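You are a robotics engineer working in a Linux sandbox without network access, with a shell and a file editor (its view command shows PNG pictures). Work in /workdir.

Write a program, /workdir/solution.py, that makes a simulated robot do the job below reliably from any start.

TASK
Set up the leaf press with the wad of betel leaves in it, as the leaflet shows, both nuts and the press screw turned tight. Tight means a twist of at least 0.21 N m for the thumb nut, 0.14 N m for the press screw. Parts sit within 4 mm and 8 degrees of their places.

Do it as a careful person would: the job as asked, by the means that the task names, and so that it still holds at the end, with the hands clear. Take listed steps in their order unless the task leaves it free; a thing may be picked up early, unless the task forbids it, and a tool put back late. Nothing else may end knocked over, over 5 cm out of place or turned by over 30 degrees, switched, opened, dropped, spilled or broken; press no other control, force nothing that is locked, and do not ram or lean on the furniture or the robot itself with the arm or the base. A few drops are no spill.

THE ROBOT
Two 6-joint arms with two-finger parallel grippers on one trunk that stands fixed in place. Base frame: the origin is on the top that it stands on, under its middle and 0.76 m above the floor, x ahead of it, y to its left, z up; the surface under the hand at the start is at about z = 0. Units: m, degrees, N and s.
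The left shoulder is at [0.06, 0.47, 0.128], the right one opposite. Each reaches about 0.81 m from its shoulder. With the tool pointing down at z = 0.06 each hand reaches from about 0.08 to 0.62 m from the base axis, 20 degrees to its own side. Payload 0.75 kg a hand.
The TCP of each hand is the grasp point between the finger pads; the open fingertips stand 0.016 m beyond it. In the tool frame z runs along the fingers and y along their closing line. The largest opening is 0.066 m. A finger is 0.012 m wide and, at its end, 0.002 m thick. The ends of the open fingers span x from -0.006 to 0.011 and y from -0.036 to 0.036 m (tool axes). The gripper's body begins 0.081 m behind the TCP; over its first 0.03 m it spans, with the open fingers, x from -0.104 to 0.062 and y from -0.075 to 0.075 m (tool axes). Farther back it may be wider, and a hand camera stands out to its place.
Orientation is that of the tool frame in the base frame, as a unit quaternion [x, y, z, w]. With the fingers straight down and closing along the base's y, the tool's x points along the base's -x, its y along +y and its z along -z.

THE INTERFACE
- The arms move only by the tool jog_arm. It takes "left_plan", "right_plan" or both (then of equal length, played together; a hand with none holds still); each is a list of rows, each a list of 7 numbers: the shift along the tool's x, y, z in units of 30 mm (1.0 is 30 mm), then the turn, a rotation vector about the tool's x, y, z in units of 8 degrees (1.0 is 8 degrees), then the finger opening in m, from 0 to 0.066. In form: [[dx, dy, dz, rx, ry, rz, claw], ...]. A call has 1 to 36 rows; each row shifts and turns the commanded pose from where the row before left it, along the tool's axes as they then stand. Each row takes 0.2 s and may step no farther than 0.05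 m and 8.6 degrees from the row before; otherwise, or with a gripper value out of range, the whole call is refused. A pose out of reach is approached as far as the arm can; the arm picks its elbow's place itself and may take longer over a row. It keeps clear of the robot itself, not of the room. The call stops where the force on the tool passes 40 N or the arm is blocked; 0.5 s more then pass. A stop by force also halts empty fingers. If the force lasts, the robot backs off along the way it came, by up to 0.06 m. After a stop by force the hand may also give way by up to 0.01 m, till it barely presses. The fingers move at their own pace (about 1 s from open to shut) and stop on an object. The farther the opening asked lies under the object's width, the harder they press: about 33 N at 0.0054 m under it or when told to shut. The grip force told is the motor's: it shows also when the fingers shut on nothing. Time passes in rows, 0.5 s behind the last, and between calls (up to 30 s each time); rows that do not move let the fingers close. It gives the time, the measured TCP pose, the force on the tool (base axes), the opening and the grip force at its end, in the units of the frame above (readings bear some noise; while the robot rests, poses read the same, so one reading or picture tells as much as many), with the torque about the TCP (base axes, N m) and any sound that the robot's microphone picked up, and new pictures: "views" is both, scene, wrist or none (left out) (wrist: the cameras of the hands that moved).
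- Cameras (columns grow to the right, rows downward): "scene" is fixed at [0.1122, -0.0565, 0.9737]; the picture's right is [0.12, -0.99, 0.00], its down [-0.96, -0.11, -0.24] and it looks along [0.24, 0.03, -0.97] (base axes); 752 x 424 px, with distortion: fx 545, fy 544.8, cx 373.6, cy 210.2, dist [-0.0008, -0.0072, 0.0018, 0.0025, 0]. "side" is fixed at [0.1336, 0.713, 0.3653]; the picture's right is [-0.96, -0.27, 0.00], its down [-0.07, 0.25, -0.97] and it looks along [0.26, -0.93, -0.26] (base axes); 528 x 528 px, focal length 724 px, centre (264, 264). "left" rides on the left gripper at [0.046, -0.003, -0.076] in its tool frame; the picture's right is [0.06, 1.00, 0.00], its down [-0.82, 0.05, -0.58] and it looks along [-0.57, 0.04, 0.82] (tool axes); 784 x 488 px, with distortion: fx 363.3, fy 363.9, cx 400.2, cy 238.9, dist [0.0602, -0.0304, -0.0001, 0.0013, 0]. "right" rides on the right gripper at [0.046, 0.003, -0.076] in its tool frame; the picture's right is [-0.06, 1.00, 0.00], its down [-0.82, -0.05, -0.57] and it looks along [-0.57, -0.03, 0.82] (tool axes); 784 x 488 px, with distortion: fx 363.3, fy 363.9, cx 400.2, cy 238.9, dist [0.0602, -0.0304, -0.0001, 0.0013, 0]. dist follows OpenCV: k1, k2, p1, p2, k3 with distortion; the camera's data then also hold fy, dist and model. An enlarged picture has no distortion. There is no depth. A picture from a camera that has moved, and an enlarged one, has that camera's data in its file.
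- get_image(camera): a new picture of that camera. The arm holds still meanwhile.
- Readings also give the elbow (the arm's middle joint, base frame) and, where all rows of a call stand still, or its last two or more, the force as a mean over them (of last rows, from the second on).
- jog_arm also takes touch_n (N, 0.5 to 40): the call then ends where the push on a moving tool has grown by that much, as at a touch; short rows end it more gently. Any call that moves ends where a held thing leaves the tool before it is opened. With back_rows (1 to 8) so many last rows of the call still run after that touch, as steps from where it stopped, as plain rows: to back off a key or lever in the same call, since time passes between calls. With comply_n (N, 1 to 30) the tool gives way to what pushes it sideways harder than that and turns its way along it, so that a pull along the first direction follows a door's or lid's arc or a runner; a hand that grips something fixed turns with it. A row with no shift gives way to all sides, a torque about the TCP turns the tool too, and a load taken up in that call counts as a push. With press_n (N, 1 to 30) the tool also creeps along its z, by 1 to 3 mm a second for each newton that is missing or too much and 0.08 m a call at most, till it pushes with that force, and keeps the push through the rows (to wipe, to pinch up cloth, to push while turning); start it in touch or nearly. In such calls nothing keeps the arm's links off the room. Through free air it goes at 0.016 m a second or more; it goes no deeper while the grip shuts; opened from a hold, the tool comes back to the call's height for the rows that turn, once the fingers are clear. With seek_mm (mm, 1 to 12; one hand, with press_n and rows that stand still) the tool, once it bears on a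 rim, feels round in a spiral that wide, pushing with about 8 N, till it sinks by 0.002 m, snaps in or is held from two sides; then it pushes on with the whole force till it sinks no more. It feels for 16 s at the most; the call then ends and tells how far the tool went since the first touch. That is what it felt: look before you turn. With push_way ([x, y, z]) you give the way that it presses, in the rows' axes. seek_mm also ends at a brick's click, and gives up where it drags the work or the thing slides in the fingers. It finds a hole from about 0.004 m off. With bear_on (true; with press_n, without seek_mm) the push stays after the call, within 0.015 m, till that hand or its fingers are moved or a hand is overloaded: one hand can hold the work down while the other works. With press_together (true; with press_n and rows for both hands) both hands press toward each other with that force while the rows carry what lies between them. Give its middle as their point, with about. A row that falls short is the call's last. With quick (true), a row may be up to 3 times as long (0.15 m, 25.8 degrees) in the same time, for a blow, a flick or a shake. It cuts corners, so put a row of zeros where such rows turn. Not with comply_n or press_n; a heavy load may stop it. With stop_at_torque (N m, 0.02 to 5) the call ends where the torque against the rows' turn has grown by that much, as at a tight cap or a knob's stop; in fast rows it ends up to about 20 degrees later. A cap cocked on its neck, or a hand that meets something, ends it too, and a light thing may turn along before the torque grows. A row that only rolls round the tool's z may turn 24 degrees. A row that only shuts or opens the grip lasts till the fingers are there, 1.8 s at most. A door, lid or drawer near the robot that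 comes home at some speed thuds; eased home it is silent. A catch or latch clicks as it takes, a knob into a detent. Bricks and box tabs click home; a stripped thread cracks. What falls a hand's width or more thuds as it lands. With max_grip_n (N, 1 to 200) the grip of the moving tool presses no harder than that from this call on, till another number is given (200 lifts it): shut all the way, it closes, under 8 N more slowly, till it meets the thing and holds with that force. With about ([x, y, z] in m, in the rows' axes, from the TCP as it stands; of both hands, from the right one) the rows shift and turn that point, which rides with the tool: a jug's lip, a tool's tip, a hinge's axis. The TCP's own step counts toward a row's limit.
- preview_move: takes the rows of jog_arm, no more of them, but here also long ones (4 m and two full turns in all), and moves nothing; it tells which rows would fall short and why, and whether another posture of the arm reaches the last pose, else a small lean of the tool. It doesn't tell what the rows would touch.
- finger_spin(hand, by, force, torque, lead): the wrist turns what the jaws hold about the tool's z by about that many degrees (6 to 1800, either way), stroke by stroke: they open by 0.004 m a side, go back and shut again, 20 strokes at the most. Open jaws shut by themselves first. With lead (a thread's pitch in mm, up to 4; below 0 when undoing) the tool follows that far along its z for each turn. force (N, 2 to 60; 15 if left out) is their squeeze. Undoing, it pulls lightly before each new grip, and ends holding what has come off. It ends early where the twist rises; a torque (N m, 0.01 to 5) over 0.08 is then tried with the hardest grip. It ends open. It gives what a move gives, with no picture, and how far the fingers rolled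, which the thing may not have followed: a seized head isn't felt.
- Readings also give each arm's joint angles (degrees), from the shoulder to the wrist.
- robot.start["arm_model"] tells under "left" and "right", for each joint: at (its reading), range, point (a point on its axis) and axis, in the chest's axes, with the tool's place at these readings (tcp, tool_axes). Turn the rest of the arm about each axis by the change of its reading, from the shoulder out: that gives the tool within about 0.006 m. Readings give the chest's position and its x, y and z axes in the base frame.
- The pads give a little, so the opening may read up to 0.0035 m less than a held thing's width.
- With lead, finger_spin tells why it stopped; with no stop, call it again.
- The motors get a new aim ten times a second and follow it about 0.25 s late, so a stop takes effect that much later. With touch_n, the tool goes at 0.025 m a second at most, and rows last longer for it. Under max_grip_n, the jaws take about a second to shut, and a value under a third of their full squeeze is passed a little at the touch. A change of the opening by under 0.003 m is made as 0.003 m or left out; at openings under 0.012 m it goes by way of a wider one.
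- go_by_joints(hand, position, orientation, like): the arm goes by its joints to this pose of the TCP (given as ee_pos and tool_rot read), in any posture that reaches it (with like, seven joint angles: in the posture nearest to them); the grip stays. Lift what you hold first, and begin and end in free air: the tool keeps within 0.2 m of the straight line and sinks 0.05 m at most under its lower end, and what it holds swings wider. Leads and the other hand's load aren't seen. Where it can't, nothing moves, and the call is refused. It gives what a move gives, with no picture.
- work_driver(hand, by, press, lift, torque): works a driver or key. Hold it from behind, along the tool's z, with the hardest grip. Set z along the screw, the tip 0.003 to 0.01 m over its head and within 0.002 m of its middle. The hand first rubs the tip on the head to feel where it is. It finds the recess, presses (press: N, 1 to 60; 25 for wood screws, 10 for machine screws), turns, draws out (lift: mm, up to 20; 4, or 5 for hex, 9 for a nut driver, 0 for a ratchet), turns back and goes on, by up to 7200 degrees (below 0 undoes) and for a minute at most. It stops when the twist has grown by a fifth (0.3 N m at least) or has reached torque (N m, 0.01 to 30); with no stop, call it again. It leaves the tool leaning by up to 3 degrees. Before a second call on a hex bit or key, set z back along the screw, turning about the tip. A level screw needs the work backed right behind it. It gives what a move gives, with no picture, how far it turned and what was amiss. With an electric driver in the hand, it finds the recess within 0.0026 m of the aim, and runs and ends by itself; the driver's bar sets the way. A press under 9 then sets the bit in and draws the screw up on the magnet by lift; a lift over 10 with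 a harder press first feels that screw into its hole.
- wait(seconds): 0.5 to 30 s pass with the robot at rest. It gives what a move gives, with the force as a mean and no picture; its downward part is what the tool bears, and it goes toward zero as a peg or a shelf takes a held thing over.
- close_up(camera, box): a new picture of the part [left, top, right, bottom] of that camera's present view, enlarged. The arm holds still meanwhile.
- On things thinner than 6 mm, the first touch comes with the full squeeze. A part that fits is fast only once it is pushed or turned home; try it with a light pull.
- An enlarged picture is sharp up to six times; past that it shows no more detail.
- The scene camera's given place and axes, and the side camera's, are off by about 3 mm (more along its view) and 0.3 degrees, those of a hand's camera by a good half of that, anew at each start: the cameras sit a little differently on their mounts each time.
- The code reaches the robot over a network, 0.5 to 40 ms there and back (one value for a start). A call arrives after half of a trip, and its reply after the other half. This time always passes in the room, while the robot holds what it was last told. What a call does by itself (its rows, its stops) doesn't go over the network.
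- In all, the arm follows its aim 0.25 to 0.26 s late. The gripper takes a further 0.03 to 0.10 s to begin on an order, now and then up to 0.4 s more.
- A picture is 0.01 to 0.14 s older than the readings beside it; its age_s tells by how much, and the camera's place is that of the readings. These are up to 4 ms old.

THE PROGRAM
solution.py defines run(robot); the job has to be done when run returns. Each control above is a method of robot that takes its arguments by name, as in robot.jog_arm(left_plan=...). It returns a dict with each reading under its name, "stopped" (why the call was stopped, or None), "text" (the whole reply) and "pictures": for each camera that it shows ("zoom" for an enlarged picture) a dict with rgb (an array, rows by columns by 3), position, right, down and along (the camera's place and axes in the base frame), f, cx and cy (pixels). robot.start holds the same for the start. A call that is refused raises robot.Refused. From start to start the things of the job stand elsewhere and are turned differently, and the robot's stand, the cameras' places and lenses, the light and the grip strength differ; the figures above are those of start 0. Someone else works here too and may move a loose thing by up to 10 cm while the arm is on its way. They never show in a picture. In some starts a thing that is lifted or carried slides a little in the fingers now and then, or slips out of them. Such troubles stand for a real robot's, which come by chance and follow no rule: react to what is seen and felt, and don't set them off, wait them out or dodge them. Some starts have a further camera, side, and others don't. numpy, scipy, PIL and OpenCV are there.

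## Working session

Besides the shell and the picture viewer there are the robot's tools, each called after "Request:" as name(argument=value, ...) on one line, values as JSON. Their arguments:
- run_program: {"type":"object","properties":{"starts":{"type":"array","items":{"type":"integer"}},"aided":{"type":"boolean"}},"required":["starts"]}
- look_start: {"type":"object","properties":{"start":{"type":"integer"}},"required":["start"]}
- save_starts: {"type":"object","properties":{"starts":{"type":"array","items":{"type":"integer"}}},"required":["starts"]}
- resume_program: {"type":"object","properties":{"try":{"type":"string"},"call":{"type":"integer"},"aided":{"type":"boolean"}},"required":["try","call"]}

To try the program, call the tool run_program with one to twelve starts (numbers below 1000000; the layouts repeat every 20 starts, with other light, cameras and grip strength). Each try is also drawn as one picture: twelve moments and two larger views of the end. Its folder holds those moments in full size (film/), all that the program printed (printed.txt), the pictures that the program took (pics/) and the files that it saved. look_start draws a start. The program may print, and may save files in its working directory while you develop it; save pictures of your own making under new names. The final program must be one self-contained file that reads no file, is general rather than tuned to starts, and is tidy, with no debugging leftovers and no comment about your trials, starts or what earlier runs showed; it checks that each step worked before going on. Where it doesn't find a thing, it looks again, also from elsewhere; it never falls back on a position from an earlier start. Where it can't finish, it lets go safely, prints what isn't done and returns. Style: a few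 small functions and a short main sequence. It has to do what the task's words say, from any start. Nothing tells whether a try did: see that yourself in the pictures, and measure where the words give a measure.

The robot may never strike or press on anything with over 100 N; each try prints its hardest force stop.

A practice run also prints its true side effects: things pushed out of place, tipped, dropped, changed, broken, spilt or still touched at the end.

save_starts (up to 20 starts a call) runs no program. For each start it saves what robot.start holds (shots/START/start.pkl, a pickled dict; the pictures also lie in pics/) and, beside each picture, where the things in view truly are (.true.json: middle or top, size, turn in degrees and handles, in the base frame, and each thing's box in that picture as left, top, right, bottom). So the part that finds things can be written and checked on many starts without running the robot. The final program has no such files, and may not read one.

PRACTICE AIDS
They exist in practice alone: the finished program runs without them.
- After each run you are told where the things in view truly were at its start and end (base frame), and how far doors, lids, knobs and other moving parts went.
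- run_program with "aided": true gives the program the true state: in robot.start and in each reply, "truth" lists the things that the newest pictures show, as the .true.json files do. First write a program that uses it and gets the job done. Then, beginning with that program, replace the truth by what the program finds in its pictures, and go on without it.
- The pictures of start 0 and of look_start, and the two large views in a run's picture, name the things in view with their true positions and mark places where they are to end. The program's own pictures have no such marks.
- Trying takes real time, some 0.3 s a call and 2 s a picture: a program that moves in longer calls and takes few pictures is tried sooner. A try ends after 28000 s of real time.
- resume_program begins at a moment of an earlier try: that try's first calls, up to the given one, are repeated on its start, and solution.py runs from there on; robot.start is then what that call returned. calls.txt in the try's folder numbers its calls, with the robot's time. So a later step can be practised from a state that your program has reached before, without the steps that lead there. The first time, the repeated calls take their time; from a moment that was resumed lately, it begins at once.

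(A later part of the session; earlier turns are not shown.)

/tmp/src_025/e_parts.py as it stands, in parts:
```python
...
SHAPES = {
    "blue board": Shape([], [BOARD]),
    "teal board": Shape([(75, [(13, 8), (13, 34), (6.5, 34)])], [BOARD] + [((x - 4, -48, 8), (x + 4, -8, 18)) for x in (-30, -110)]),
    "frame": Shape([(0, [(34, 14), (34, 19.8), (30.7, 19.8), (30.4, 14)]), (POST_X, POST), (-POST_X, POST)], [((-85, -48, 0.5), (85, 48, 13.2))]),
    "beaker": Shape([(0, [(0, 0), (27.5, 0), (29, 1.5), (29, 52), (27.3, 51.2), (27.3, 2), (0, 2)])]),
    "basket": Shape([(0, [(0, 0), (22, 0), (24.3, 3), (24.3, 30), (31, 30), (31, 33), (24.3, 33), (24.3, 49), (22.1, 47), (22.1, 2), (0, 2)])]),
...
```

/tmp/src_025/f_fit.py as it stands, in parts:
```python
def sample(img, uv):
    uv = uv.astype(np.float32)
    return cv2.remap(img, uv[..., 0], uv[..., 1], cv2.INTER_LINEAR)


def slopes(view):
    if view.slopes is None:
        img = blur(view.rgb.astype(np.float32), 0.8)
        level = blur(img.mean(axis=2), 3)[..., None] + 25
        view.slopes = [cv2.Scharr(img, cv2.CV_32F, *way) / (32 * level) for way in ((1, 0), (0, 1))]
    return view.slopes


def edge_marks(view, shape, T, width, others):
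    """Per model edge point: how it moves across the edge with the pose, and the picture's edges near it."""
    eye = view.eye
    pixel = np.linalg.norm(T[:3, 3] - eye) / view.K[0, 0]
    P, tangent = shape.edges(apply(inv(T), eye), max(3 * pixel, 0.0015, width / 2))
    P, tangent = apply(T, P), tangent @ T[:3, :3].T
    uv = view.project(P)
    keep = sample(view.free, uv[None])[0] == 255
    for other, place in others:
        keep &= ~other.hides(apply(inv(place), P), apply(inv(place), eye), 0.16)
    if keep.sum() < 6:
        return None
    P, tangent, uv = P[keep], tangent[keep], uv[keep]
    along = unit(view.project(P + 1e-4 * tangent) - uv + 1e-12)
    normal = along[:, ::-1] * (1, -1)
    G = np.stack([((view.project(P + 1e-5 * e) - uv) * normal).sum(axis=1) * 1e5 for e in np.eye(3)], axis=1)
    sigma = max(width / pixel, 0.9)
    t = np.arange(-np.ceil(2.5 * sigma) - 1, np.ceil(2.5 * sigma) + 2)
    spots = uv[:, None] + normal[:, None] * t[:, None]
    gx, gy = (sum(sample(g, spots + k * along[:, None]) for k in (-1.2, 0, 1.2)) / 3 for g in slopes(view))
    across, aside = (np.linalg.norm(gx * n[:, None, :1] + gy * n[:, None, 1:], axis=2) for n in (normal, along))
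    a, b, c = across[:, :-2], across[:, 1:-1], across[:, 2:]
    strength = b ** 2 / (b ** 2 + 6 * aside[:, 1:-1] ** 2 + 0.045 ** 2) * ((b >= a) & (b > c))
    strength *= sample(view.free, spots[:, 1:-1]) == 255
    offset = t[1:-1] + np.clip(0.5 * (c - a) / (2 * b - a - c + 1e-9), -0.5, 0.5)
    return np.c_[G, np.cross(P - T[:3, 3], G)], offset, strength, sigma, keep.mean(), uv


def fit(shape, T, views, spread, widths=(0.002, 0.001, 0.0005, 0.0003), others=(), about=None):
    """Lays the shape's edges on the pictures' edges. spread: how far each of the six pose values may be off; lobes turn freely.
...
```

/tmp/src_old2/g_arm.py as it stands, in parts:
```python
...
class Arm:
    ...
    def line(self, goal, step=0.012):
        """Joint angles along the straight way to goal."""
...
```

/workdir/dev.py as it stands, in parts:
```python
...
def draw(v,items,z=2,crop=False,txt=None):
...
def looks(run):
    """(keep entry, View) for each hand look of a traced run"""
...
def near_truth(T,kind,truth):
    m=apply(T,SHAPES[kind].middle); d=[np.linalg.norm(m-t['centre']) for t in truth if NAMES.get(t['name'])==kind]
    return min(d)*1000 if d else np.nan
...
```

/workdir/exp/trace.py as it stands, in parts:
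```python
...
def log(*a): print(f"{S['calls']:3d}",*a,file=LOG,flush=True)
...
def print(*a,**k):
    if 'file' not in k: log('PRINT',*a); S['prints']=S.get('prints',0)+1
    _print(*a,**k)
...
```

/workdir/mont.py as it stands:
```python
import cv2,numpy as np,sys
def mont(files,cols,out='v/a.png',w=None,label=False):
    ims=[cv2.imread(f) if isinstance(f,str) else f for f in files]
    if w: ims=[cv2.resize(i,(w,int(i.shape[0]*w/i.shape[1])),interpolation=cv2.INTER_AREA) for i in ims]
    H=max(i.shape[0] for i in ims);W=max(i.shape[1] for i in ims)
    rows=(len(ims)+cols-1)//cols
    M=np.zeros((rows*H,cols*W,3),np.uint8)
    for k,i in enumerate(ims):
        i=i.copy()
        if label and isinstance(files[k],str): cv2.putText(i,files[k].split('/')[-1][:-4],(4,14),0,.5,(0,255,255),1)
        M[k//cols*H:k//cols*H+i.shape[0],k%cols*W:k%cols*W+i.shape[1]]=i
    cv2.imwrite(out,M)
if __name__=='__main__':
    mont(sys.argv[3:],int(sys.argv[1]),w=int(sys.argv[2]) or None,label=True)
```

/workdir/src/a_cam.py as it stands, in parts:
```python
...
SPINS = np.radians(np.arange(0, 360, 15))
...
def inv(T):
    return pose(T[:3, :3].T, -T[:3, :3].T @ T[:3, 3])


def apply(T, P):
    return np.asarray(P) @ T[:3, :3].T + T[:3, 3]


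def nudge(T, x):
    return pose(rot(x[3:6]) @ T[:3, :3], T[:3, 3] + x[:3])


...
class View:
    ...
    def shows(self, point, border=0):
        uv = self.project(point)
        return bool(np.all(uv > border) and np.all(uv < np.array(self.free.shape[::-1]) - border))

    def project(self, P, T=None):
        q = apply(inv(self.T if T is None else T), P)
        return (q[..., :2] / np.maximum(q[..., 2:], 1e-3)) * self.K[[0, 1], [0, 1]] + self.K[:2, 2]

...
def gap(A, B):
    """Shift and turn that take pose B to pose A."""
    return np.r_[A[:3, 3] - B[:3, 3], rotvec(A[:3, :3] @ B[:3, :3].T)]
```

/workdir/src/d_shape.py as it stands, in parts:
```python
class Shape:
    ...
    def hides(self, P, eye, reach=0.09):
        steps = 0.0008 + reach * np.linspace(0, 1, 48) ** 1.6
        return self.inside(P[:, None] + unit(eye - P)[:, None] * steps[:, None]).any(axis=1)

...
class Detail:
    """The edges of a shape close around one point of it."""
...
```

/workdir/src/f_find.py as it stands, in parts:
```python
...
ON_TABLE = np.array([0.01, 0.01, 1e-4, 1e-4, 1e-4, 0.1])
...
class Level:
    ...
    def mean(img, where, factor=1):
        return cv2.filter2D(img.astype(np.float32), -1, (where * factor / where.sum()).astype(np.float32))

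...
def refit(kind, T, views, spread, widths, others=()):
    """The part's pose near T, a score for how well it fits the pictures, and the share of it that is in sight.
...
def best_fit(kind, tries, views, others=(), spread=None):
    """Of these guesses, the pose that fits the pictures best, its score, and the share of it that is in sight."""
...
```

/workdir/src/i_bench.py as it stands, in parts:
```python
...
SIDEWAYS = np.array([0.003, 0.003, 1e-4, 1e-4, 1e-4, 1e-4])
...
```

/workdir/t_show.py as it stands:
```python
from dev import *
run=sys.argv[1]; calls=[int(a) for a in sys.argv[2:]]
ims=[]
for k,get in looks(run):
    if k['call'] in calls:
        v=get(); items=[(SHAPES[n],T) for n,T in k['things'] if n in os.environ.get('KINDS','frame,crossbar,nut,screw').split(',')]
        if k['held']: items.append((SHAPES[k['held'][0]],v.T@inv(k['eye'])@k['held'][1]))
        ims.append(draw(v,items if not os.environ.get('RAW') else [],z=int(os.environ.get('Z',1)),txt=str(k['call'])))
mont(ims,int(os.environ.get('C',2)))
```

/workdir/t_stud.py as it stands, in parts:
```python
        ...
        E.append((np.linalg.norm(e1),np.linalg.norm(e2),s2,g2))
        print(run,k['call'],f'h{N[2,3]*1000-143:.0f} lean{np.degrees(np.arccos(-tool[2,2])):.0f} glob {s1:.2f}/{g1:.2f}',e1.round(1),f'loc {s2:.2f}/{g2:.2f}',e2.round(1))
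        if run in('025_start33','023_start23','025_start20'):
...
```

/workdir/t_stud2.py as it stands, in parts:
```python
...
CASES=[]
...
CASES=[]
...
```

View /workdir/v/a.png

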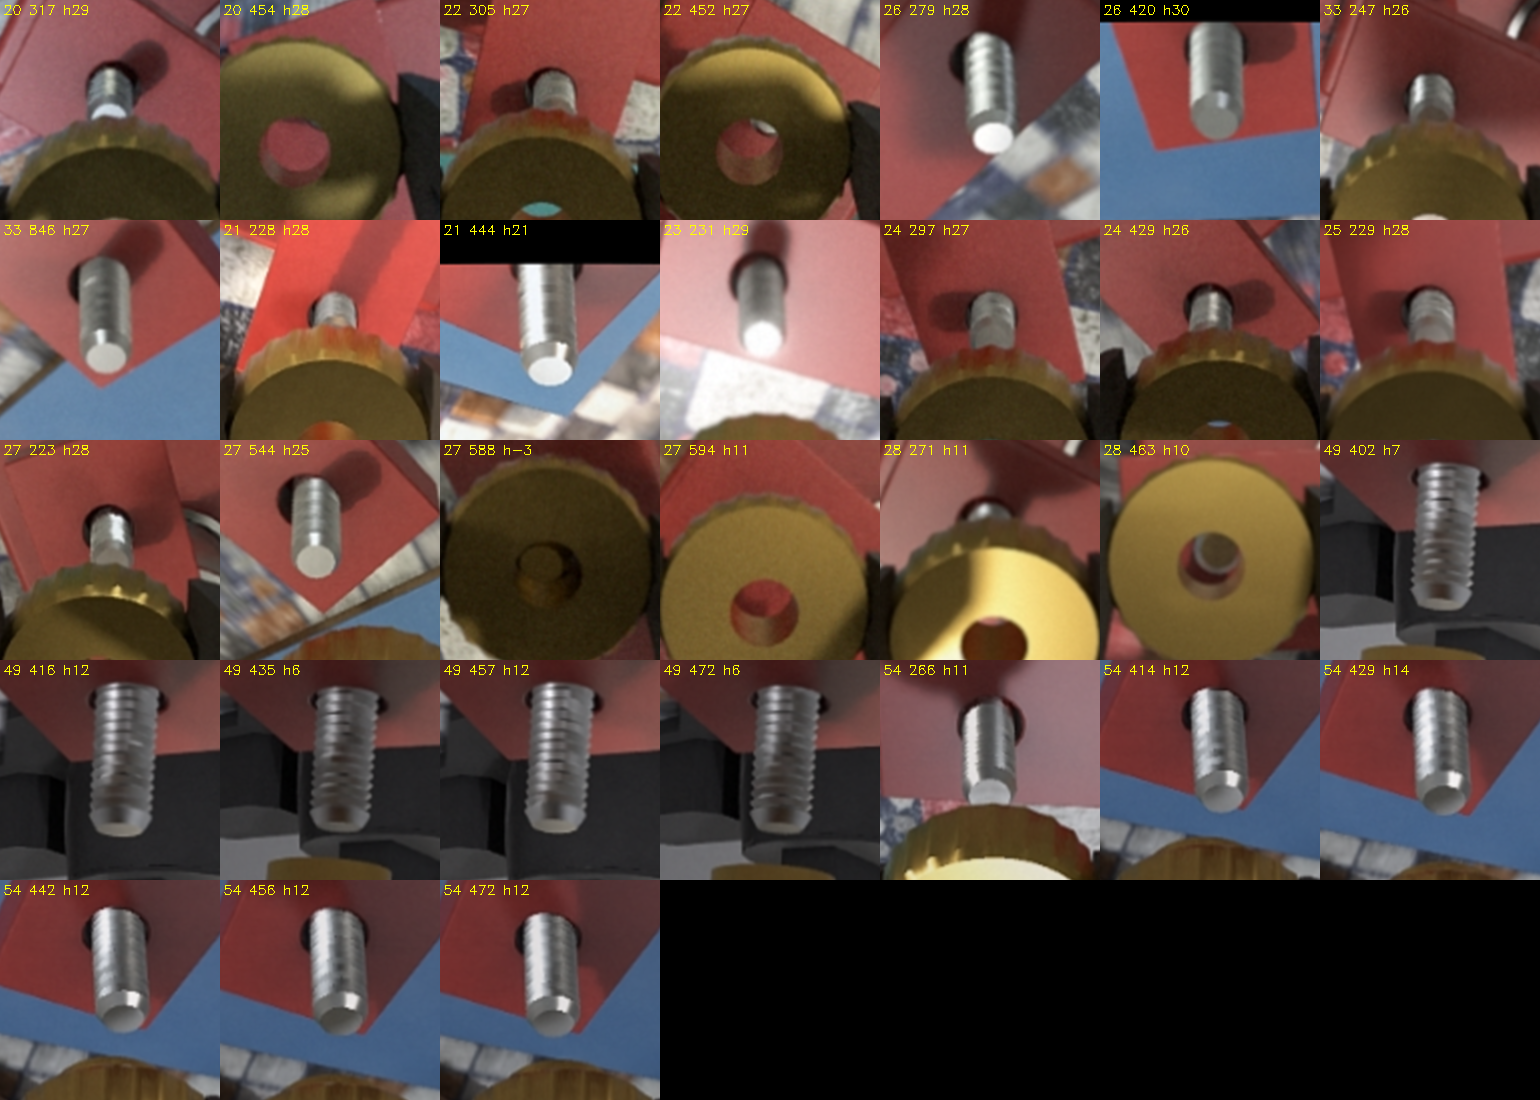

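```bash
cd /workdir && cat > t_stud3.py <<'EOF'
from t_stud2 import *
import dev,inspect
src=open('src/f_fit.py').read()
def variant(smear):
    s=src.replace("gx, gy = (sum(sample(g, spots + k * along[:, None]) for k in (-1.2, 0, 1.2)) / 3 for g in slopes(view))",
      f"gx, gy = (sum(sample(g, spots + k * along[:, None]) for k in np.linspace(-1,1,5)*max(1.2,{smear}/pixel)) / 5 for g in slopes(view))") if smear else src
    exec(s,dev.__dict__)
for smear in (0,0.0005,0.0008):
  variant(smear); E=[]
  for run,call,v,F,c,N,oth,true,tool in CASES:
    others=[(SHAPES[a],T) for a,T in oth]+[(SHAPES['nut'],N)]
    D=Detail(SHAPES['frame'],c)
    R=[dev.fit(D,nudge(F,np.r_[x,y,0,0,0,0]),[v],SIDEWAYS,(.001,.0005,.0003,.0002),others,about=F) for x in(0,-.0025,.0025) for y in (0,-.0025,.0025)]
    F1,s1,g1=R[0]; F2,s2,g2=max(R,key=lambda r:r[1])
    rivals=[r[1] for r in R if np.linalg.norm(gap(r[0],F2)[:3])>.001]
    e0,e1,e2=((apply(X,c)[:2]-true)*1000 for X in(F,F1,F2))
    E.append((np.linalg.norm(e0),np.linalg.norm(e1),np.linalg.norm(e2),s2,g2,max(rivals,default=0)))
    if smear==0.0005: print(run[-2:],call,f'h{N[2,3]*1000-143:.0f} lean{np.degrees(np.arccos(-tool[2,2])):.0f}',e0.round(1),f'single {s1:.2f}',e1.round(1),f'multi {s2:.2f}/{g2:.2f} rival {max(rivals,default=0):.2f}',e2.round(1))
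  E=np.array(E); ok=E[:,4]>.3; print(smear,np.sqrt((E[ok]**2).mean(0)),ok.sum())
EOF
./py t_stud3.py
```

```text
0 [ 1.99  2.09  1.46  0.55  0.87  0.36] 52
20 317 h29 lean1 [-0.50 -0.30] single 0.47 [-0.60 -0.60] multi 0.47/0.75 rival 0.38 [-0.60 -0.60]
20 322 h12 lean1 [-0.70 -0.40] single 0.00 [-0.70 -0.40] multi 0.21/0.31 rival 0.00 [-3.10 -3.30]
20 454 h28 lean20 [ 0.10  0.70] single 0.00 [ 0.10  0.70] multi 0.00/0.00 rival 0.00 [ 0.10  0.70]
20 458 h11 lean20 [-0.00 -0.00] single 0.59 [ 0.10 -0.00] multi 0.59/0.35 rival 0.33 [ 0.10 -0.00]
22 305 h27 lean1 [ 0.20 -0.30] single 0.54 [ 0.80 -0.60] multi 0.54/0.62 rival 0.50 [ 0.80 -0.60]
22 311 h12 lean1 [ 0.40 -0.30] single 0.00 [ 0.40 -0.30] multi 0.00/0.00 rival 0.00 [ 0.40 -0.30]
22 452 h27 lean19 [-0.60  0.50] single 0.46 [-0.50 -0.00] multi 0.47/0.21 rival 0.38 [-0.50 -0.00]
22 455 h11 lean13 [-0.20 -0.10] single 0.29 [-0.00  0.20] multi 0.41/0.18 rival 0.33 [-1.10  0.20]
26 279 h28 lean34 [-1.10  0.40] single 0.44 [-0.70  0.20] multi 0.44/1.00 rival 0.25 [-0.70  0.20]
26 282 h12 lean33 [-0.80  1.00] single 0.35 [-0.80  0.90] multi 0.35/1.00 rival 0.31 [-0.80  0.90]
26 420 h30 lean34 [ 1.80  2.20] single 0.35 [ 0.60  0.40] multi 0.60/1.00 rival 0.35 [ 0.60 -1.00]
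26 423 h12 lean34 [ 1.80  1.50] single 0.38 [ 0.70  1.10] multi 0.66/1.00 rival 0.38 [ 0.60 -1.80]
33 247 h26 lean0 [ 0.40 -0.80] single 0.66 [ 0.30 -0.50] multi 0.66/0.77 rival 0.46 [ 0.30 -0.50]
33 251 h12 lean0 [ 0.50 -0.30] single 0.00 [ 0.50 -0.30] multi 0.29/0.27 rival 0.22 [-1.70 -0.80]
33 846 h27 lean33 [ 0.20  1.10] single 0.59 [ 0.30  0.10] multi 0.59/1.00 rival 0.39 [ 0.30  0.10]
33 851 h10 lean33 [ 0.10  0.80] single 0.53 [ 0.20  0.00] multi 0.53/1.00 rival 0.29 [ 0.20  0.00]
21 228 h28 lean1 [-1.60  1.00] single 0.42 [-0.70  1.40] multi 0.42/0.67 rival 0.38 [-0.70  1.40]
21 232 h10 lean5 [-1.30  0.80] single 0.50 [-0.60  1.10] multi 0.51/0.46 rival 0.38 [-0.60  1.10]
21 444 h21 lean45 [-0.20 -0.30] single 0.46 [-0.00  0.10] multi 0.46/1.00 rival 0.27 [-0.00  0.10]
21 449 h12 lean45 [-0.30 -0.50] single 0.49 [-0.30  0.00] multi 0.52/1.00 rival 0.40 [-0.30  0.10]
23 231 h29 lean20 [ 1.00  2.10] single 0.35 [ 1.20  0.60] multi 0.43/1.00 rival 0.35 [-0.50 -0.10]
23 235 h11 lean20 [ 1.30  2.00] single 0.18 [ 1.40  3.00] multi 0.53/0.85 rival 0.50 [-0.30 -0.10]
24 297 h27 lean1 [-0.60 -0.60] single 0.63 [-0.60 -0.20] multi 0.63/0.86 rival 0.47 [-0.60 -0.20]
24 301 h11 lean1 [-1.00 -0.70] single 0.00 [-1.00 -0.70] multi 0.47/0.33 rival 0.24 [-1.00  2.00]
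24 429 h26 lean2 [ 0.40 -0.20] single 0.44 [ 0.50 -0.20] multi 0.44/0.63 rival 0.41 [ 0.50 -0.20]
24 435 h12 lean0 [ 0.10  0.20] single 0.64 [ 0.10 -0.60] multi 0.64/0.31 rival 0.38 [ 0.10 -0.60]
25 229 h28 lean1 [ 0.10 -0.40] single 0.55 [ 0.10 -0.10] multi 0.55/0.81 rival 0.43 [ 0.10 -0.10]
25 232 h12 lean1 [-0.90 -0.40] single 0.00 [-0.90 -0.40] multi 0.00/0.00 rival 0.00 [-0.90 -0.40]
27 223 h28 lean1 [-0.30  0.30] single 0.49 [-0.40  0.50] multi 0.49/0.80 rival 0.42 [-0.40  0.50]
27 227 h12 lean1 [-0.10  0.50] single 0.46 [-0.20  0.10] multi 0.49/0.36 rival 0.48 [ 1.20 -1.60]
27 544 h25 lean21 [-0.20  3.20] single 0.12 [ 0.60  5.20] multi 0.64/1.00 rival 0.18 [ 0.70  0.10]
27 548 h12 lean21 [ 0.20  3.60] single 0.14 [ 0.90  2.70] multi 0.65/1.00 rival 0.39 [ 1.00  0.50]
27 588 h-3 lean11 [ 1.50 -3.30] single 0.33 [ 2.00 -2.80] multi 0.35/0.60 rival 0.33 [ 1.20 -1.90]
27 591 h25 lean20 [ 1.20 -1.70] single 0.18 [ 1.40 -1.20] multi 0.29/0.20 rival 0.23 [ 0.60 -0.40]
27 594 h11 lean12 [ 2.00 -1.60] single 0.00 [ 2.00 -1.60] multi 0.19/0.22 rival 0.00 [-1.00 -3.50]
28 267 h27 lean1 [ 1.60 -0.80] single 0.38 [ 0.60  0.50] multi 0.51/0.77 rival 0.38 [-0.70 -0.70]
28 271 h11 lean1 [-0.70 -0.90] single 0.00 [-0.70 -0.90] multi 0.26/0.35 rival 0.00 [-2.50 -3.70]
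28 459 h26 lean20 [-0.80  0.30] single 0.00 [-0.80  0.30] multi 0.69/0.30 rival 0.34 [ 2.00  0.10]
28 463 h10 lean21 [-1.20  1.30] single 0.31 [-0.10  1.60] multi 0.63/0.57 rival 0.51 [-0.10  0.60]
49 398 h28 lean60 [-2.70  4.40] single 0.12 [-2.50  3.80] multi 0.48/0.74 rival 0.28 [-2.20  2.10]
49 402 h7 lean60 [-1.10  2.20] single 0.25 [ 1.20  4.80] multi 0.56/1.00 rival 0.31 [-1.10 -0.60]
49 413 h19 lean60 [-0.70  1.80] single 0.15 [-0.30  1.60] multi 0.59/0.99 rival 0.29 [-0.20 -0.30]
49 416 h12 lean61 [-0.30  2.70] single 0.22 [-0.10  4.20] multi 0.56/1.00 rival 0.37 [-1.00 -1.10]
49 429 h26 lean60 [-1.00  2.20] single 0.17 [-0.30  4.00] multi 0.52/0.78 rival 0.32 [-1.00 -0.90]
49 435 h6 lean61 [-1.40  1.80] single 0.27 [-0.70  2.10] multi 0.56/1.00 rival 0.37 [-2.30 -2.00]
49 455 h18 lean60 [-1.20  2.50] single 0.13 [ 0.00  4.00] multi 0.58/1.00 rival 0.35 [-1.70 -0.60]
49 457 h12 lean60 [-0.10  2.30] single 0.56 [-1.10 -0.50] multi 0.56/1.00 rival 0.36 [-1.10 -0.50]
49 468 h25 lean61 [-1.60  2.00] single 0.13 [-1.50  1.10] multi 0.52/0.76 rival 0.26 [-0.90 -0.00]
49 472 h6 lean61 [-0.70  2.60] single 0.28 [ 0.60  3.70] multi 0.55/1.00 rival 0.36 [-1.60 -1.30]
54 261 h27 lean21 [-0.80  0.50] single 0.50 [-0.50  0.50] multi 0.51/1.00 rival 0.32 [-0.50  0.50]
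54 266 h11 lean20 [-0.20  1.10] single 0.41 [-0.60  0.90] multi 0.41/0.99 rival 0.36 [-0.60  0.90]
54 411 h25 lean33 [ 1.60  2.70] single 0.30 [ 1.10  2.20] multi 0.62/1.00 rival 0.33 [ 0.10  1.00]
54 414 h12 lean34 [ 0.30  1.70] single 0.23 [ 0.40  1.30] multi 0.60/1.00 rival 0.39 [-0.80  0.30]
54 424 h21 lean33 [ 0.50  1.50] single 0.27 [ 0.60  1.00] multi 0.62/1.00 rival 0.33 [-0.50  0.20]
54 429 h14 lean34 [ 1.70  1.80] single 0.31 [ 2.00  0.00] multi 0.62/1.00 rival 0.40 [ 0.20  0.50]
54 438 h20 lean33 [ 1.00  1.30] single 0.24 [ 0.70  1.10] multi 0.62/1.00 rival 0.35 [-0.30  0.10]
54 442 h12 lean34 [ 1.30  1.70] single 0.18 [ 0.60  2.80] multi 0.62/1.00 rival 0.41 [ 0.20  0.10]
54 452 h26 lean33 [ 1.10  1.60] single 0.30 [ 0.80  1.10] multi 0.59/1.00 rival 0.34 [-0.10 -0.10]
54 456 h12 lean34 [ 0.50  1.20] single 0.62 [-0.50  0.10] multi 0.62/1.00 rival 0.40 [-0.50  0.10]
54 468 h20 lean33 [ 0.90  1.20] single 0.59 [-0.20  0.20] multi 0.59/1.00 rival 0.33 [-0.20  0.20]
54 472 h12 lean34 [ 0.70  0.40] single 0.61 [ 0.50  0.10] multi 0.61/1.00 rival 0.41 [ 0.50  0.10]
0.0005 [ 1.99  2.08  1.46  0.54  0.87  0.36] 52
0.0008 [ 1.99  2.09  1.47  0.55  0.87  0.36] 52
```

```bash
cd /workdir && cat > t_col.py <<'EOF'
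from dev import *
RUNS=['025_start%d'%i for i in (20,22,26,33,36)]+['023_start%d'%i for i in (21,23,24,25,27,28)]+['032_start%d'%i for i in (49,50,51,52,54,57)]
D={'nut':[],'wood':[],'cloth':[]}; ims=[]
rng=np.random.default_rng(0)
for run in RUNS:
    n=0
    for k,get in looks(run):
        if k['held']: continue
        nuts=[T for a,T in k['things'] if a=='nut' and near_truth(T,'nut',k['truth'])<5 and T[2,3]<.05]
        if not nuts: continue
        T=min(nuts,key=lambda T:np.linalg.norm(T[:3,3]-k['T'][:3,3]))
        if np.linalg.norm(T[:3,3]-k['T'][:3,3])>.2: continue
        v=get()
        if not v.shows(T[:3,3],40): continue
        sh=SHAPES['nut']; P=sh.skin[::9]*(.85,.85,1); P=apply(T,P[~sh.hides(sh.skin[::9],apply(inv(T),v.eye))])
        def col(P):
            uv=v.project(P); ok=sample(v.free,uv[None])[0]==255; rgb=sample(v.rgb,uv[None])[0][ok]
            c=np.log((rgb.astype(np.float32)+8)/v.white); return np.c_[c[:,0]-c[:,1],c[:,2]-c[:,1],c.mean(1),rgb]
        c=col(P)
        if len(c)<50: continue
        D['nut'].append(c); n+=1
        B=[T for a,T in k['things'] if a=='teal board'][0]
        w=col(apply(B,[(x+dx,y,.018) for x in(-.03,-.11) for dx in(-.002,0,.002) for y in np.linspace(-.045,-.012,12)]+[(.075+.01*np.cos(a),.01*np.sin(a),.034) for a in SPINS]))
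        D['wood'].append(w)
        D['cloth'].append(col(np.c_[T[:2,3]+rng.uniform(-.15,.15,(400,2)),np.zeros(400)]))
        if n==1:
            p=v.project(apply(T,sh.middle)); im=cv2.resize(cv2.getRectSubPix(v.rgb[:,:,::-1].copy(),(110,110),tuple(map(float,p))),None,fx=1.6,fy=1.6); ims.append(im)
            print(run,'nut',np.percentile(c[:,:3],[25,50,75],axis=0).T.round(2).tolist(),'wood',np.median(w[:,:3],0).round(2) if len(w) else '')
        if n>4: break
pl=[]
for name in D:
    c=np.vstack(D[name]); H=np.histogram2d(c[:,1],c[:,0],bins=88,range=[[-1.3,.46],[-.6,1.16]])[0]
    im=cv2.applyColorMap((np.log1p(H)/np.log1p(H.max())*255).astype(np.uint8),cv2.COLORMAP_JET); im=cv2.resize(im,(352,352),interpolation=0)
    for x in np.arange(-.6,1.2,.2): cv2.line(im,(int((x+.6)*200),0),(int((x+.6)*200),352),(255,255,255) if abs(x)<.01 else (90,90,90))
    for y in np.arange(-1.2,.5,.2): cv2.line(im,(0,int((y+1.3)*200)),(352,int((y+1.3)*200)),(255,255,255) if abs(y)<.01 else (90,90,90))
    pl.append(im)
mont(ims,6,'v/b.png'); cv2.imwrite('v/a.png',np.vstack([np.hstack(pl),cv2.imread('v/b.png')]))
pickle.dump(D,open('/tmp/cols.pkl','wb'))
EOF
./py t_col.py | cut -c1-200 | sed 's/0000000[0-9]*//g; s/9999999[0-9]*//g'
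```

```text
025_start22 nut [[0.14, 0.14, 0.15], [-0.56, -0.55, -0.53], [0.31, 0.39, 0.49]] wood [ 0.15 -0.25  0.53]
025_start26 nut [[0.18, 0.19, 0.19], [-0.55, -0.51, -0.5], [-0.42, -0.35, -0.24]] wood [ 0.16 -0.30  0.43]
023_start23 nut [[0.14, 0.15, 0.15], [-0.56, -0.54, -0.53], [0.13, 0.19, 0.26]] wood [ 0.85 -0.06 -0.46]
023_start24 nut [[0.14, 0.15, 0.15], [-0.57, -0.56, -0.52], [0.11, 0.16, 0.23]] wood [ 0.14 -0.21  0.47]
023_start28 nut [[0.14, 0.15, 0.17], [-0.57, -0.56, -0.53], [-0.41, 0.01, 0.2]] wood [ 0.15 -0.28  0.51]
032_start50 nut [[0.13, 0.13, 0.14], [-0.53, -0.52, -0.5], [0.1, 0.35, 0.39]] wood [ 0.84 -0.04 -0.37]
032_start51 nut [[0.07, 0.13, 0.16], [-0.57, -0.55, -0.51], [0.25, 0.41, 0.49]] wood [ 0.16 -0.28  0.25]
032_start54 nut [[0.14, 0.14, 0.16], [-0.54, -0.53, -0.52], [-0.12, 0.12, 0.27]] wood [ 0.82 -0.05 -0.66]
```

View /workdir/v/a.png

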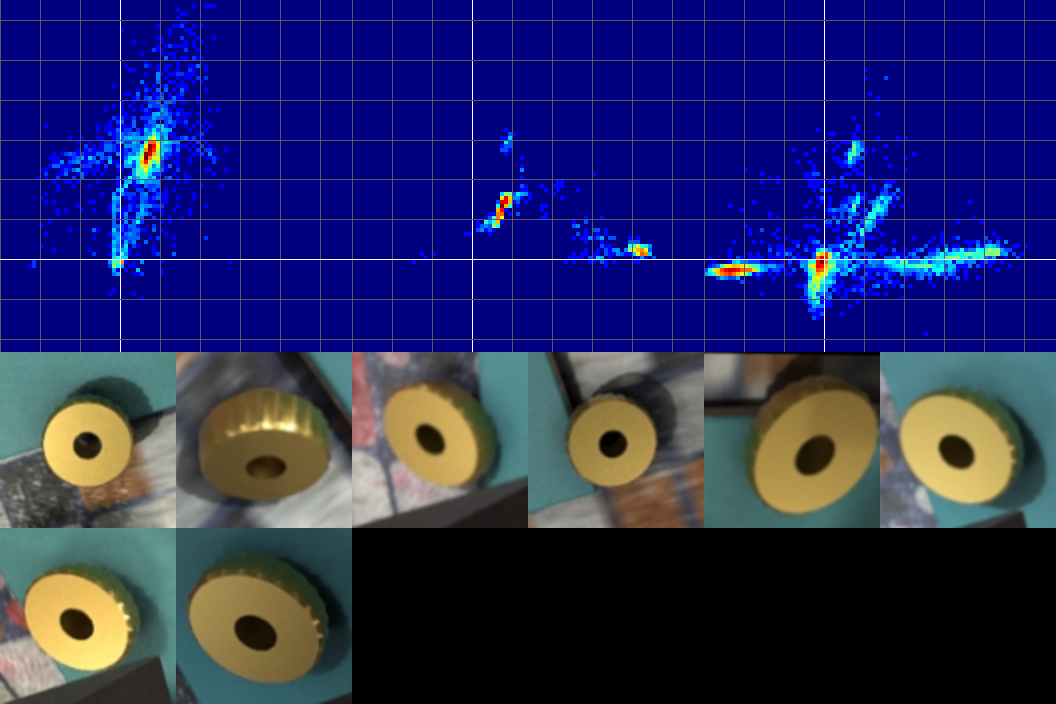

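```bash
cd /workdir && cat > t_fr.py <<'EOF'
from dev import *
for run in sys.argv[1:]:
    last=None; out=[]
    for k,get in looks(run):
        F=[T for a,T in k['things'] if a=='frame'][0]; tf=[t for t in k['truth'] if t['name']=='leaf press frame']
        if last is None or np.linalg.norm(gap(F,last)*(1,1,1,.06,.06,.06))>.0007:
            yaw=np.degrees(np.arctan2(F[1,0],F[0,0]))
            out.append(f"{k['call']}:({F[0,3]*1000-tf[0]['centre'][0]*1000:.1f},{F[1,3]*1000-tf[0]['centre'][1]*1000:.1f},{(yaw-tf[0]['yaw']+90)%180-90:.1f})" if tf else f"{k['call']}:?"); last=F
    print(run,' '.join(out))
EOF
./py t_fr.py 032_start49 032_start54 032_start50 032_start51 025_start20 025_start26 023_start27;  KINDS=frame ./py t_show.py 032_start49 264 266 340 342
```

```text
032_start49 11:(3.4,7.5,0.3) 58:(3.5,8.2,0.1) 63:(2.7,5.6,0.5) 108:(3.4,7.6,0.1) 211:(3.4,6.8,0.1) 236:(3.2,7.8,0.0) 248:(3.8,10.1,0.1) 256:(3.1,9.2,0.3) 268:(2.6,5.3,0.0) 317:(0.5,6.3,-0.1) 344:(3.8,10.4,0.0)
032_start54 11:(1.2,-0.8,-0.6) 33:(1.1,-1.7,-0.7) 99:(-0.2,-3.2,-0.7) 147:(0.6,-4.7,-1.2) 160:(1.0,-1.3,-0.5) 243:(1.1,-0.5,-0.6) 283:(1.8,-0.9,-0.2) 394:(1.5,-1.1,-0.8) 398:(2.8,0.7,-0.7) 414:(2.3,0.1,-0.7) 472:(1.1,-1.4,-0.7) 498:(0.1,-2.2,-1.5) 599:(2.6,-1.2,0.3) 624:(3.5,-0.3,-0.3) 628:(1.8,-0.6,-0.5) 632:(3.4,-0.3,0.2) 664:(1.8,-1.0,-0.5)
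032_start50 11:(2.3,2.5,-0.3) 34:(1.6,2.2,-0.6)
032_start51 11:(3.8,-0.3,-0.5) 34:(4.2,-1.2,-0.5)
025_start20 11:(3.3,-9.4,-0.5) 51:(3.0,-9.9,-0.9) 74:(3.3,-9.5,-0.4) 94:(2.2,-10.4,-1.6) 123:(3.5,-9.5,-0.6) 162:(3.1,-13.3,-0.1) 212:(3.5,-9.2,-0.4) 293:(1.6,-6.8,-0.4) 297:(3.3,-9.1,-0.2) 438:(3.8,-8.5,-0.2) 476:(5.0,-8.3,-0.1) 590:(3.6,-8.4,-0.5)
025_start26 11:(-0.9,-1.7,-1.2) 33:(-1.9,-2.0,-0.4) 195:(-1.9,-1.8,-2.4) 219:(-1.8,-1.7,-0.3) 307:(-2.3,-0.7,-0.4) 403:(-1.3,-1.8,-0.1) 407:(-1.6,1.5,-0.9) 443:(-2.3,-2.4,-0.5) 564:(-3.2,-2.3,-0.5) 576:(-0.5,-1.1,-0.8) 585:(-1.9,-2.4,-0.5) 639:(-0.4,-0.9,-0.6) 660:(-0.8,-1.8,-1.3) 670:(-1.8,-2.3,-0.3)
023_start27 11:(6.0,-0.6,-0.4) 34:(6.1,-1.4,-0.7) 69:(5.6,-0.6,-0.4) 244:(5.4,0.5,-0.3) 345:(5.8,-0.6,-0.1) 409:(6.6,0.3,-0.2) 446:(2.4,-1.6,-1.5) 458:(6.9,-0.9,0.1) 466:(5.8,-1.4,0.1) 495:(1.3,-3.4,-4.4) 500:(7.9,-1.6,-0.7) 504:(6.0,-1.0,-0.2) 531:(6.0,1.8,-0.2) 575:(1.9,-3.1,-3.9) 579:(7.0,-3.0,-0.5) 682:(7.7,-1.1,0.5) 727:(2.3,-2.7,-2.8) 731:(6.6,-0.7,-0.0)
```

View /workdir/v/a.png

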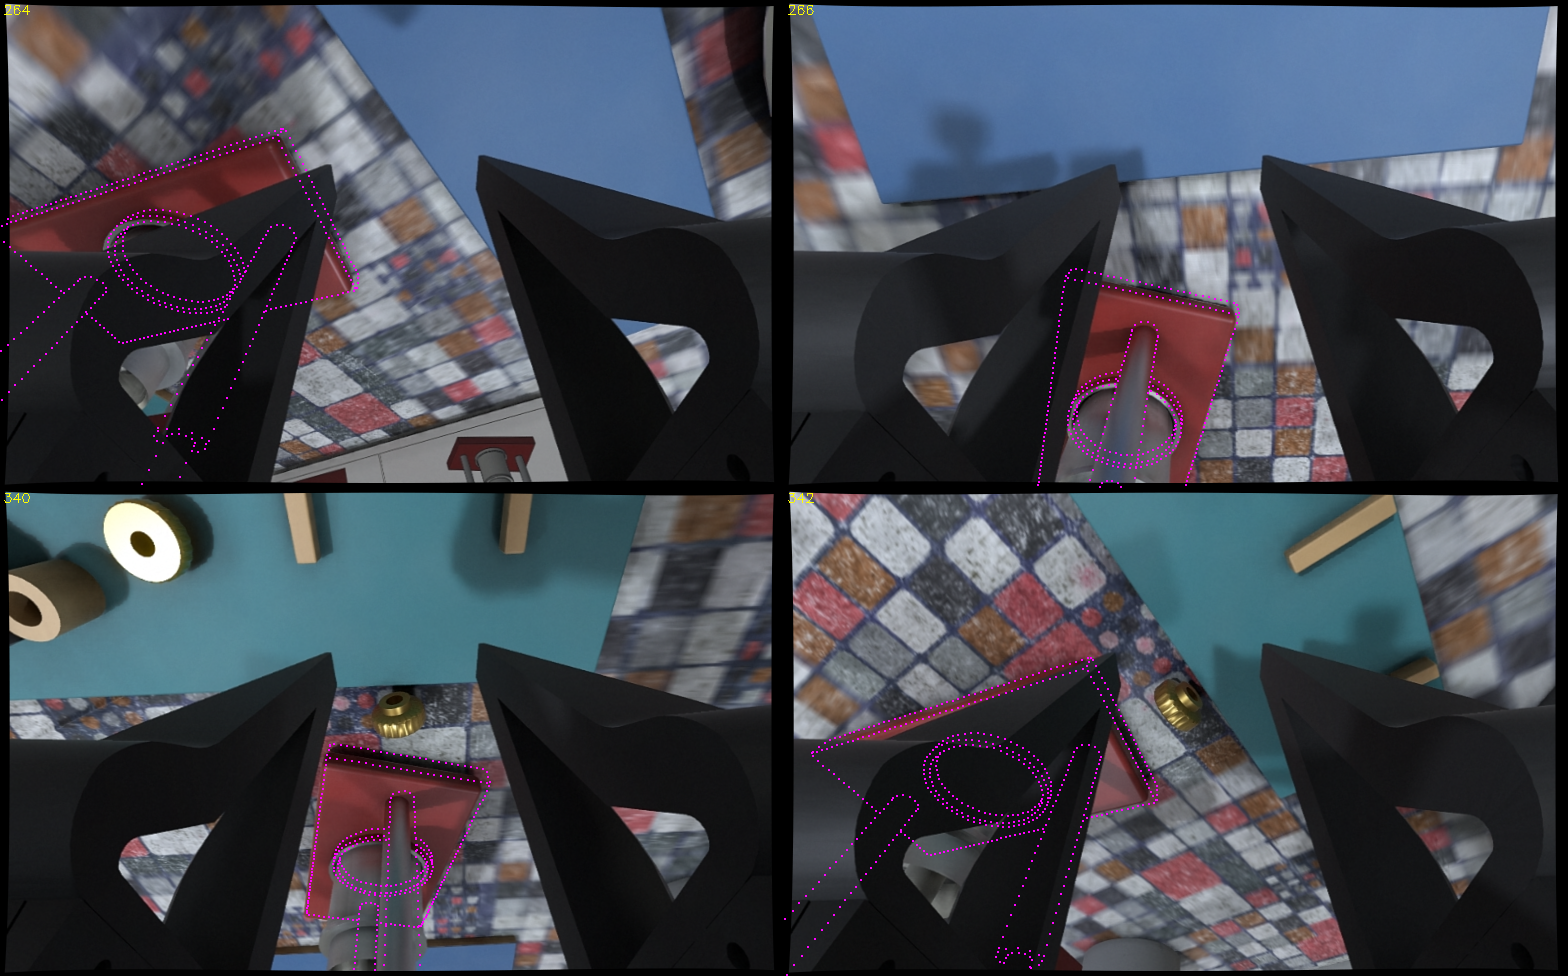

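```bash
cd /workdir && cat > t_fr2.py <<'EOF'
from dev import *
def step(mode,F,v,others):
    T,s,g=best_fit('frame',[F],[v],others,ON_TABLE)
    if mode:
        K,ks,kg=refit('frame',F,[v],ON_TABLE*(.03 if mode==2 else 1)+1e-4,(.0008,.0005,.0004),others)
        if s<1.3*ks: T,s,g=K,ks,kg
    slight=np.linalg.norm(apply(T,SHAPES['frame'].points)-apply(F,SHAPES['frame'].points),axis=1).max()<.004
    return T if s>.22 and g>(.08 if slight and not mode else .3) else F
for run in sys.argv[1:]:
    Fs=None; E=[]
    for k,get in looks(run):
        F=[T for a,T in k['things'] if a=='frame'][0]; tf=[t for t in k['truth'] if t['name']=='leaf press frame']
        if Fs is None: Fs=[F]*3
        if not tf or np.linalg.norm(k['T'][:2,3]-F[:2,3])>.22: continue
        v=get(); others=[(SHAPES[a],T) for a,T in k['things'] if a!='frame' and 'board' not in a]+([(SHAPES[k['held'][0]],v.T@inv(k['eye'])@k['held'][1])] if k['held'] else [])
        Fs=[step(m,F,v,others) for m,F in enumerate(Fs)]
        E.append([[F[0,3]*1000-tf[0]['centre'][0]*1000,F[1,3]*1000-tf[0]['centre'][1]*1000,(np.degrees(np.arctan2(F[1,0],F[0,0]))-tf[0]['yaw']+90)%180-90] for F in Fs])
    E=np.array(E); D=E-np.median(E,0); print(run,len(E),'rms',np.sqrt((D**2).mean(0)).round(1).tolist(),'max',abs(D).max(0).round(1).tolist(),'med',np.median(E,0).round(1).tolist(),flush=True)
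EOF
./py t_fr2.py 032_start49 032_start54 025_start20 & ./py t_fr2.py 025_start26 023_start27 032_start51; wait
```

```text
032_start49 87 rms [[0.8, 3.0, 0.2], [0.7, 2.1, 0.2], [0.7, 1.5, 0.2]] max [[2.2, 5.5, 0.7], [1.8, 4.1, 1.0], [1.6, 3.7, 0.5]] med [[3.6, 8.1, 0.0], [3.6, 8.0, -0.0], [3.5, 8.1, 0.1]]
032_start54 112 rms [[1.1, 1.4, 0.4], [0.8, 1.3, 0.3], [0.7, 1.2, 0.2]] max [[2.9, 5.3, 1.4], [2.5, 3.6, 0.9], [1.9, 3.4, 0.5]] med [[1.5, -0.8, -0.6], [1.7, -1.0, -0.5], [1.6, -1.0, -0.5]]
025_start26 169 rms [[0.7, 0.9, 0.4], [0.4, 0.7, 0.3], [0.4, 0.7, 0.2]] max [[2.4, 3.6, 1.7], [1.5, 3.4, 0.9], [1.4, 3.3, 0.8]] med [[-2.0, -1.9, -0.4], [-1.8, -1.9, -0.4], [-1.8, -1.9, -0.4]]
025_start20 101 rms [[0.7, 1.0, 0.4], [1.0, 0.8, 0.5], [0.9, 0.6, 0.4]] max [[2.2, 3.3, 1.1], [2.7, 1.6, 1.3], [2.7, 1.1, 1.2]] med [[3.3, -8.8, -0.4], [3.3, -9.0, -0.4], [3.3, -9.2, -0.4]]
023_start27 98 rms [[1.3, 1.8, 0.5], [1.3, 1.5, 0.6], [1.2, 1.2, 0.5]] max [[8.4, 5.6, 2.0], [8.2, 4.9, 2.0], [8.3, 4.1, 2.0]] med [[6.1, -0.9, -0.4], [6.2, -0.2, -0.4], [6.3, -0.6, -0.4]]
032_start51 16 rms [[0.6, 0.4, 0.2], [0.5, 0.3, 0.1], [0.4, 0.2, 0.1]] max [[1.8, 1.3, 0.9], [1.8, 0.9, 0.2], [1.4, 0.6, 0.1]] med [[4.0, -0.7, -0.6], [4.0, -0.8, -0.5], [4.0, -0.7, -0.5]]
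```

```bash
cd /workdir && cat > t_fr3.py <<'EOF'
from dev import *
ims=[]
for run,calls,ref in (('032_start49',(264,340,342,236),211),('032_start54',(394,396,622,630),243)):
    L=dict((k['call'],(k,g)) for k,g in looks(run)); F=[T for a,T in L[ref][0]['things'] if a=='frame'][0]
    for c in calls:
        v=L[c][1](); C=apply(F,[(x*.085,y*.048,.007) for x in(1,-1) for y in(1,-1)]); uv=v.project(C)
        ok=[i for i in range(4) if v.shows(C[i],25) and v.free[int(uv[i,1]),int(uv[i,0])]==255]
        if not ok: continue
        i=min(ok,key=lambda i:np.linalg.norm(C[i]-v.eye)); p=tuple(map(float,(uv[i]+.5)*4))
        ims+=[cv2.getRectSubPix(draw(v,it,z=4),(380,330),p) for it in ([],[(SHAPES['frame'],F)])]
mont(ims,4)
EOF
./py t_fr3.py
```

```text
(no output)
```

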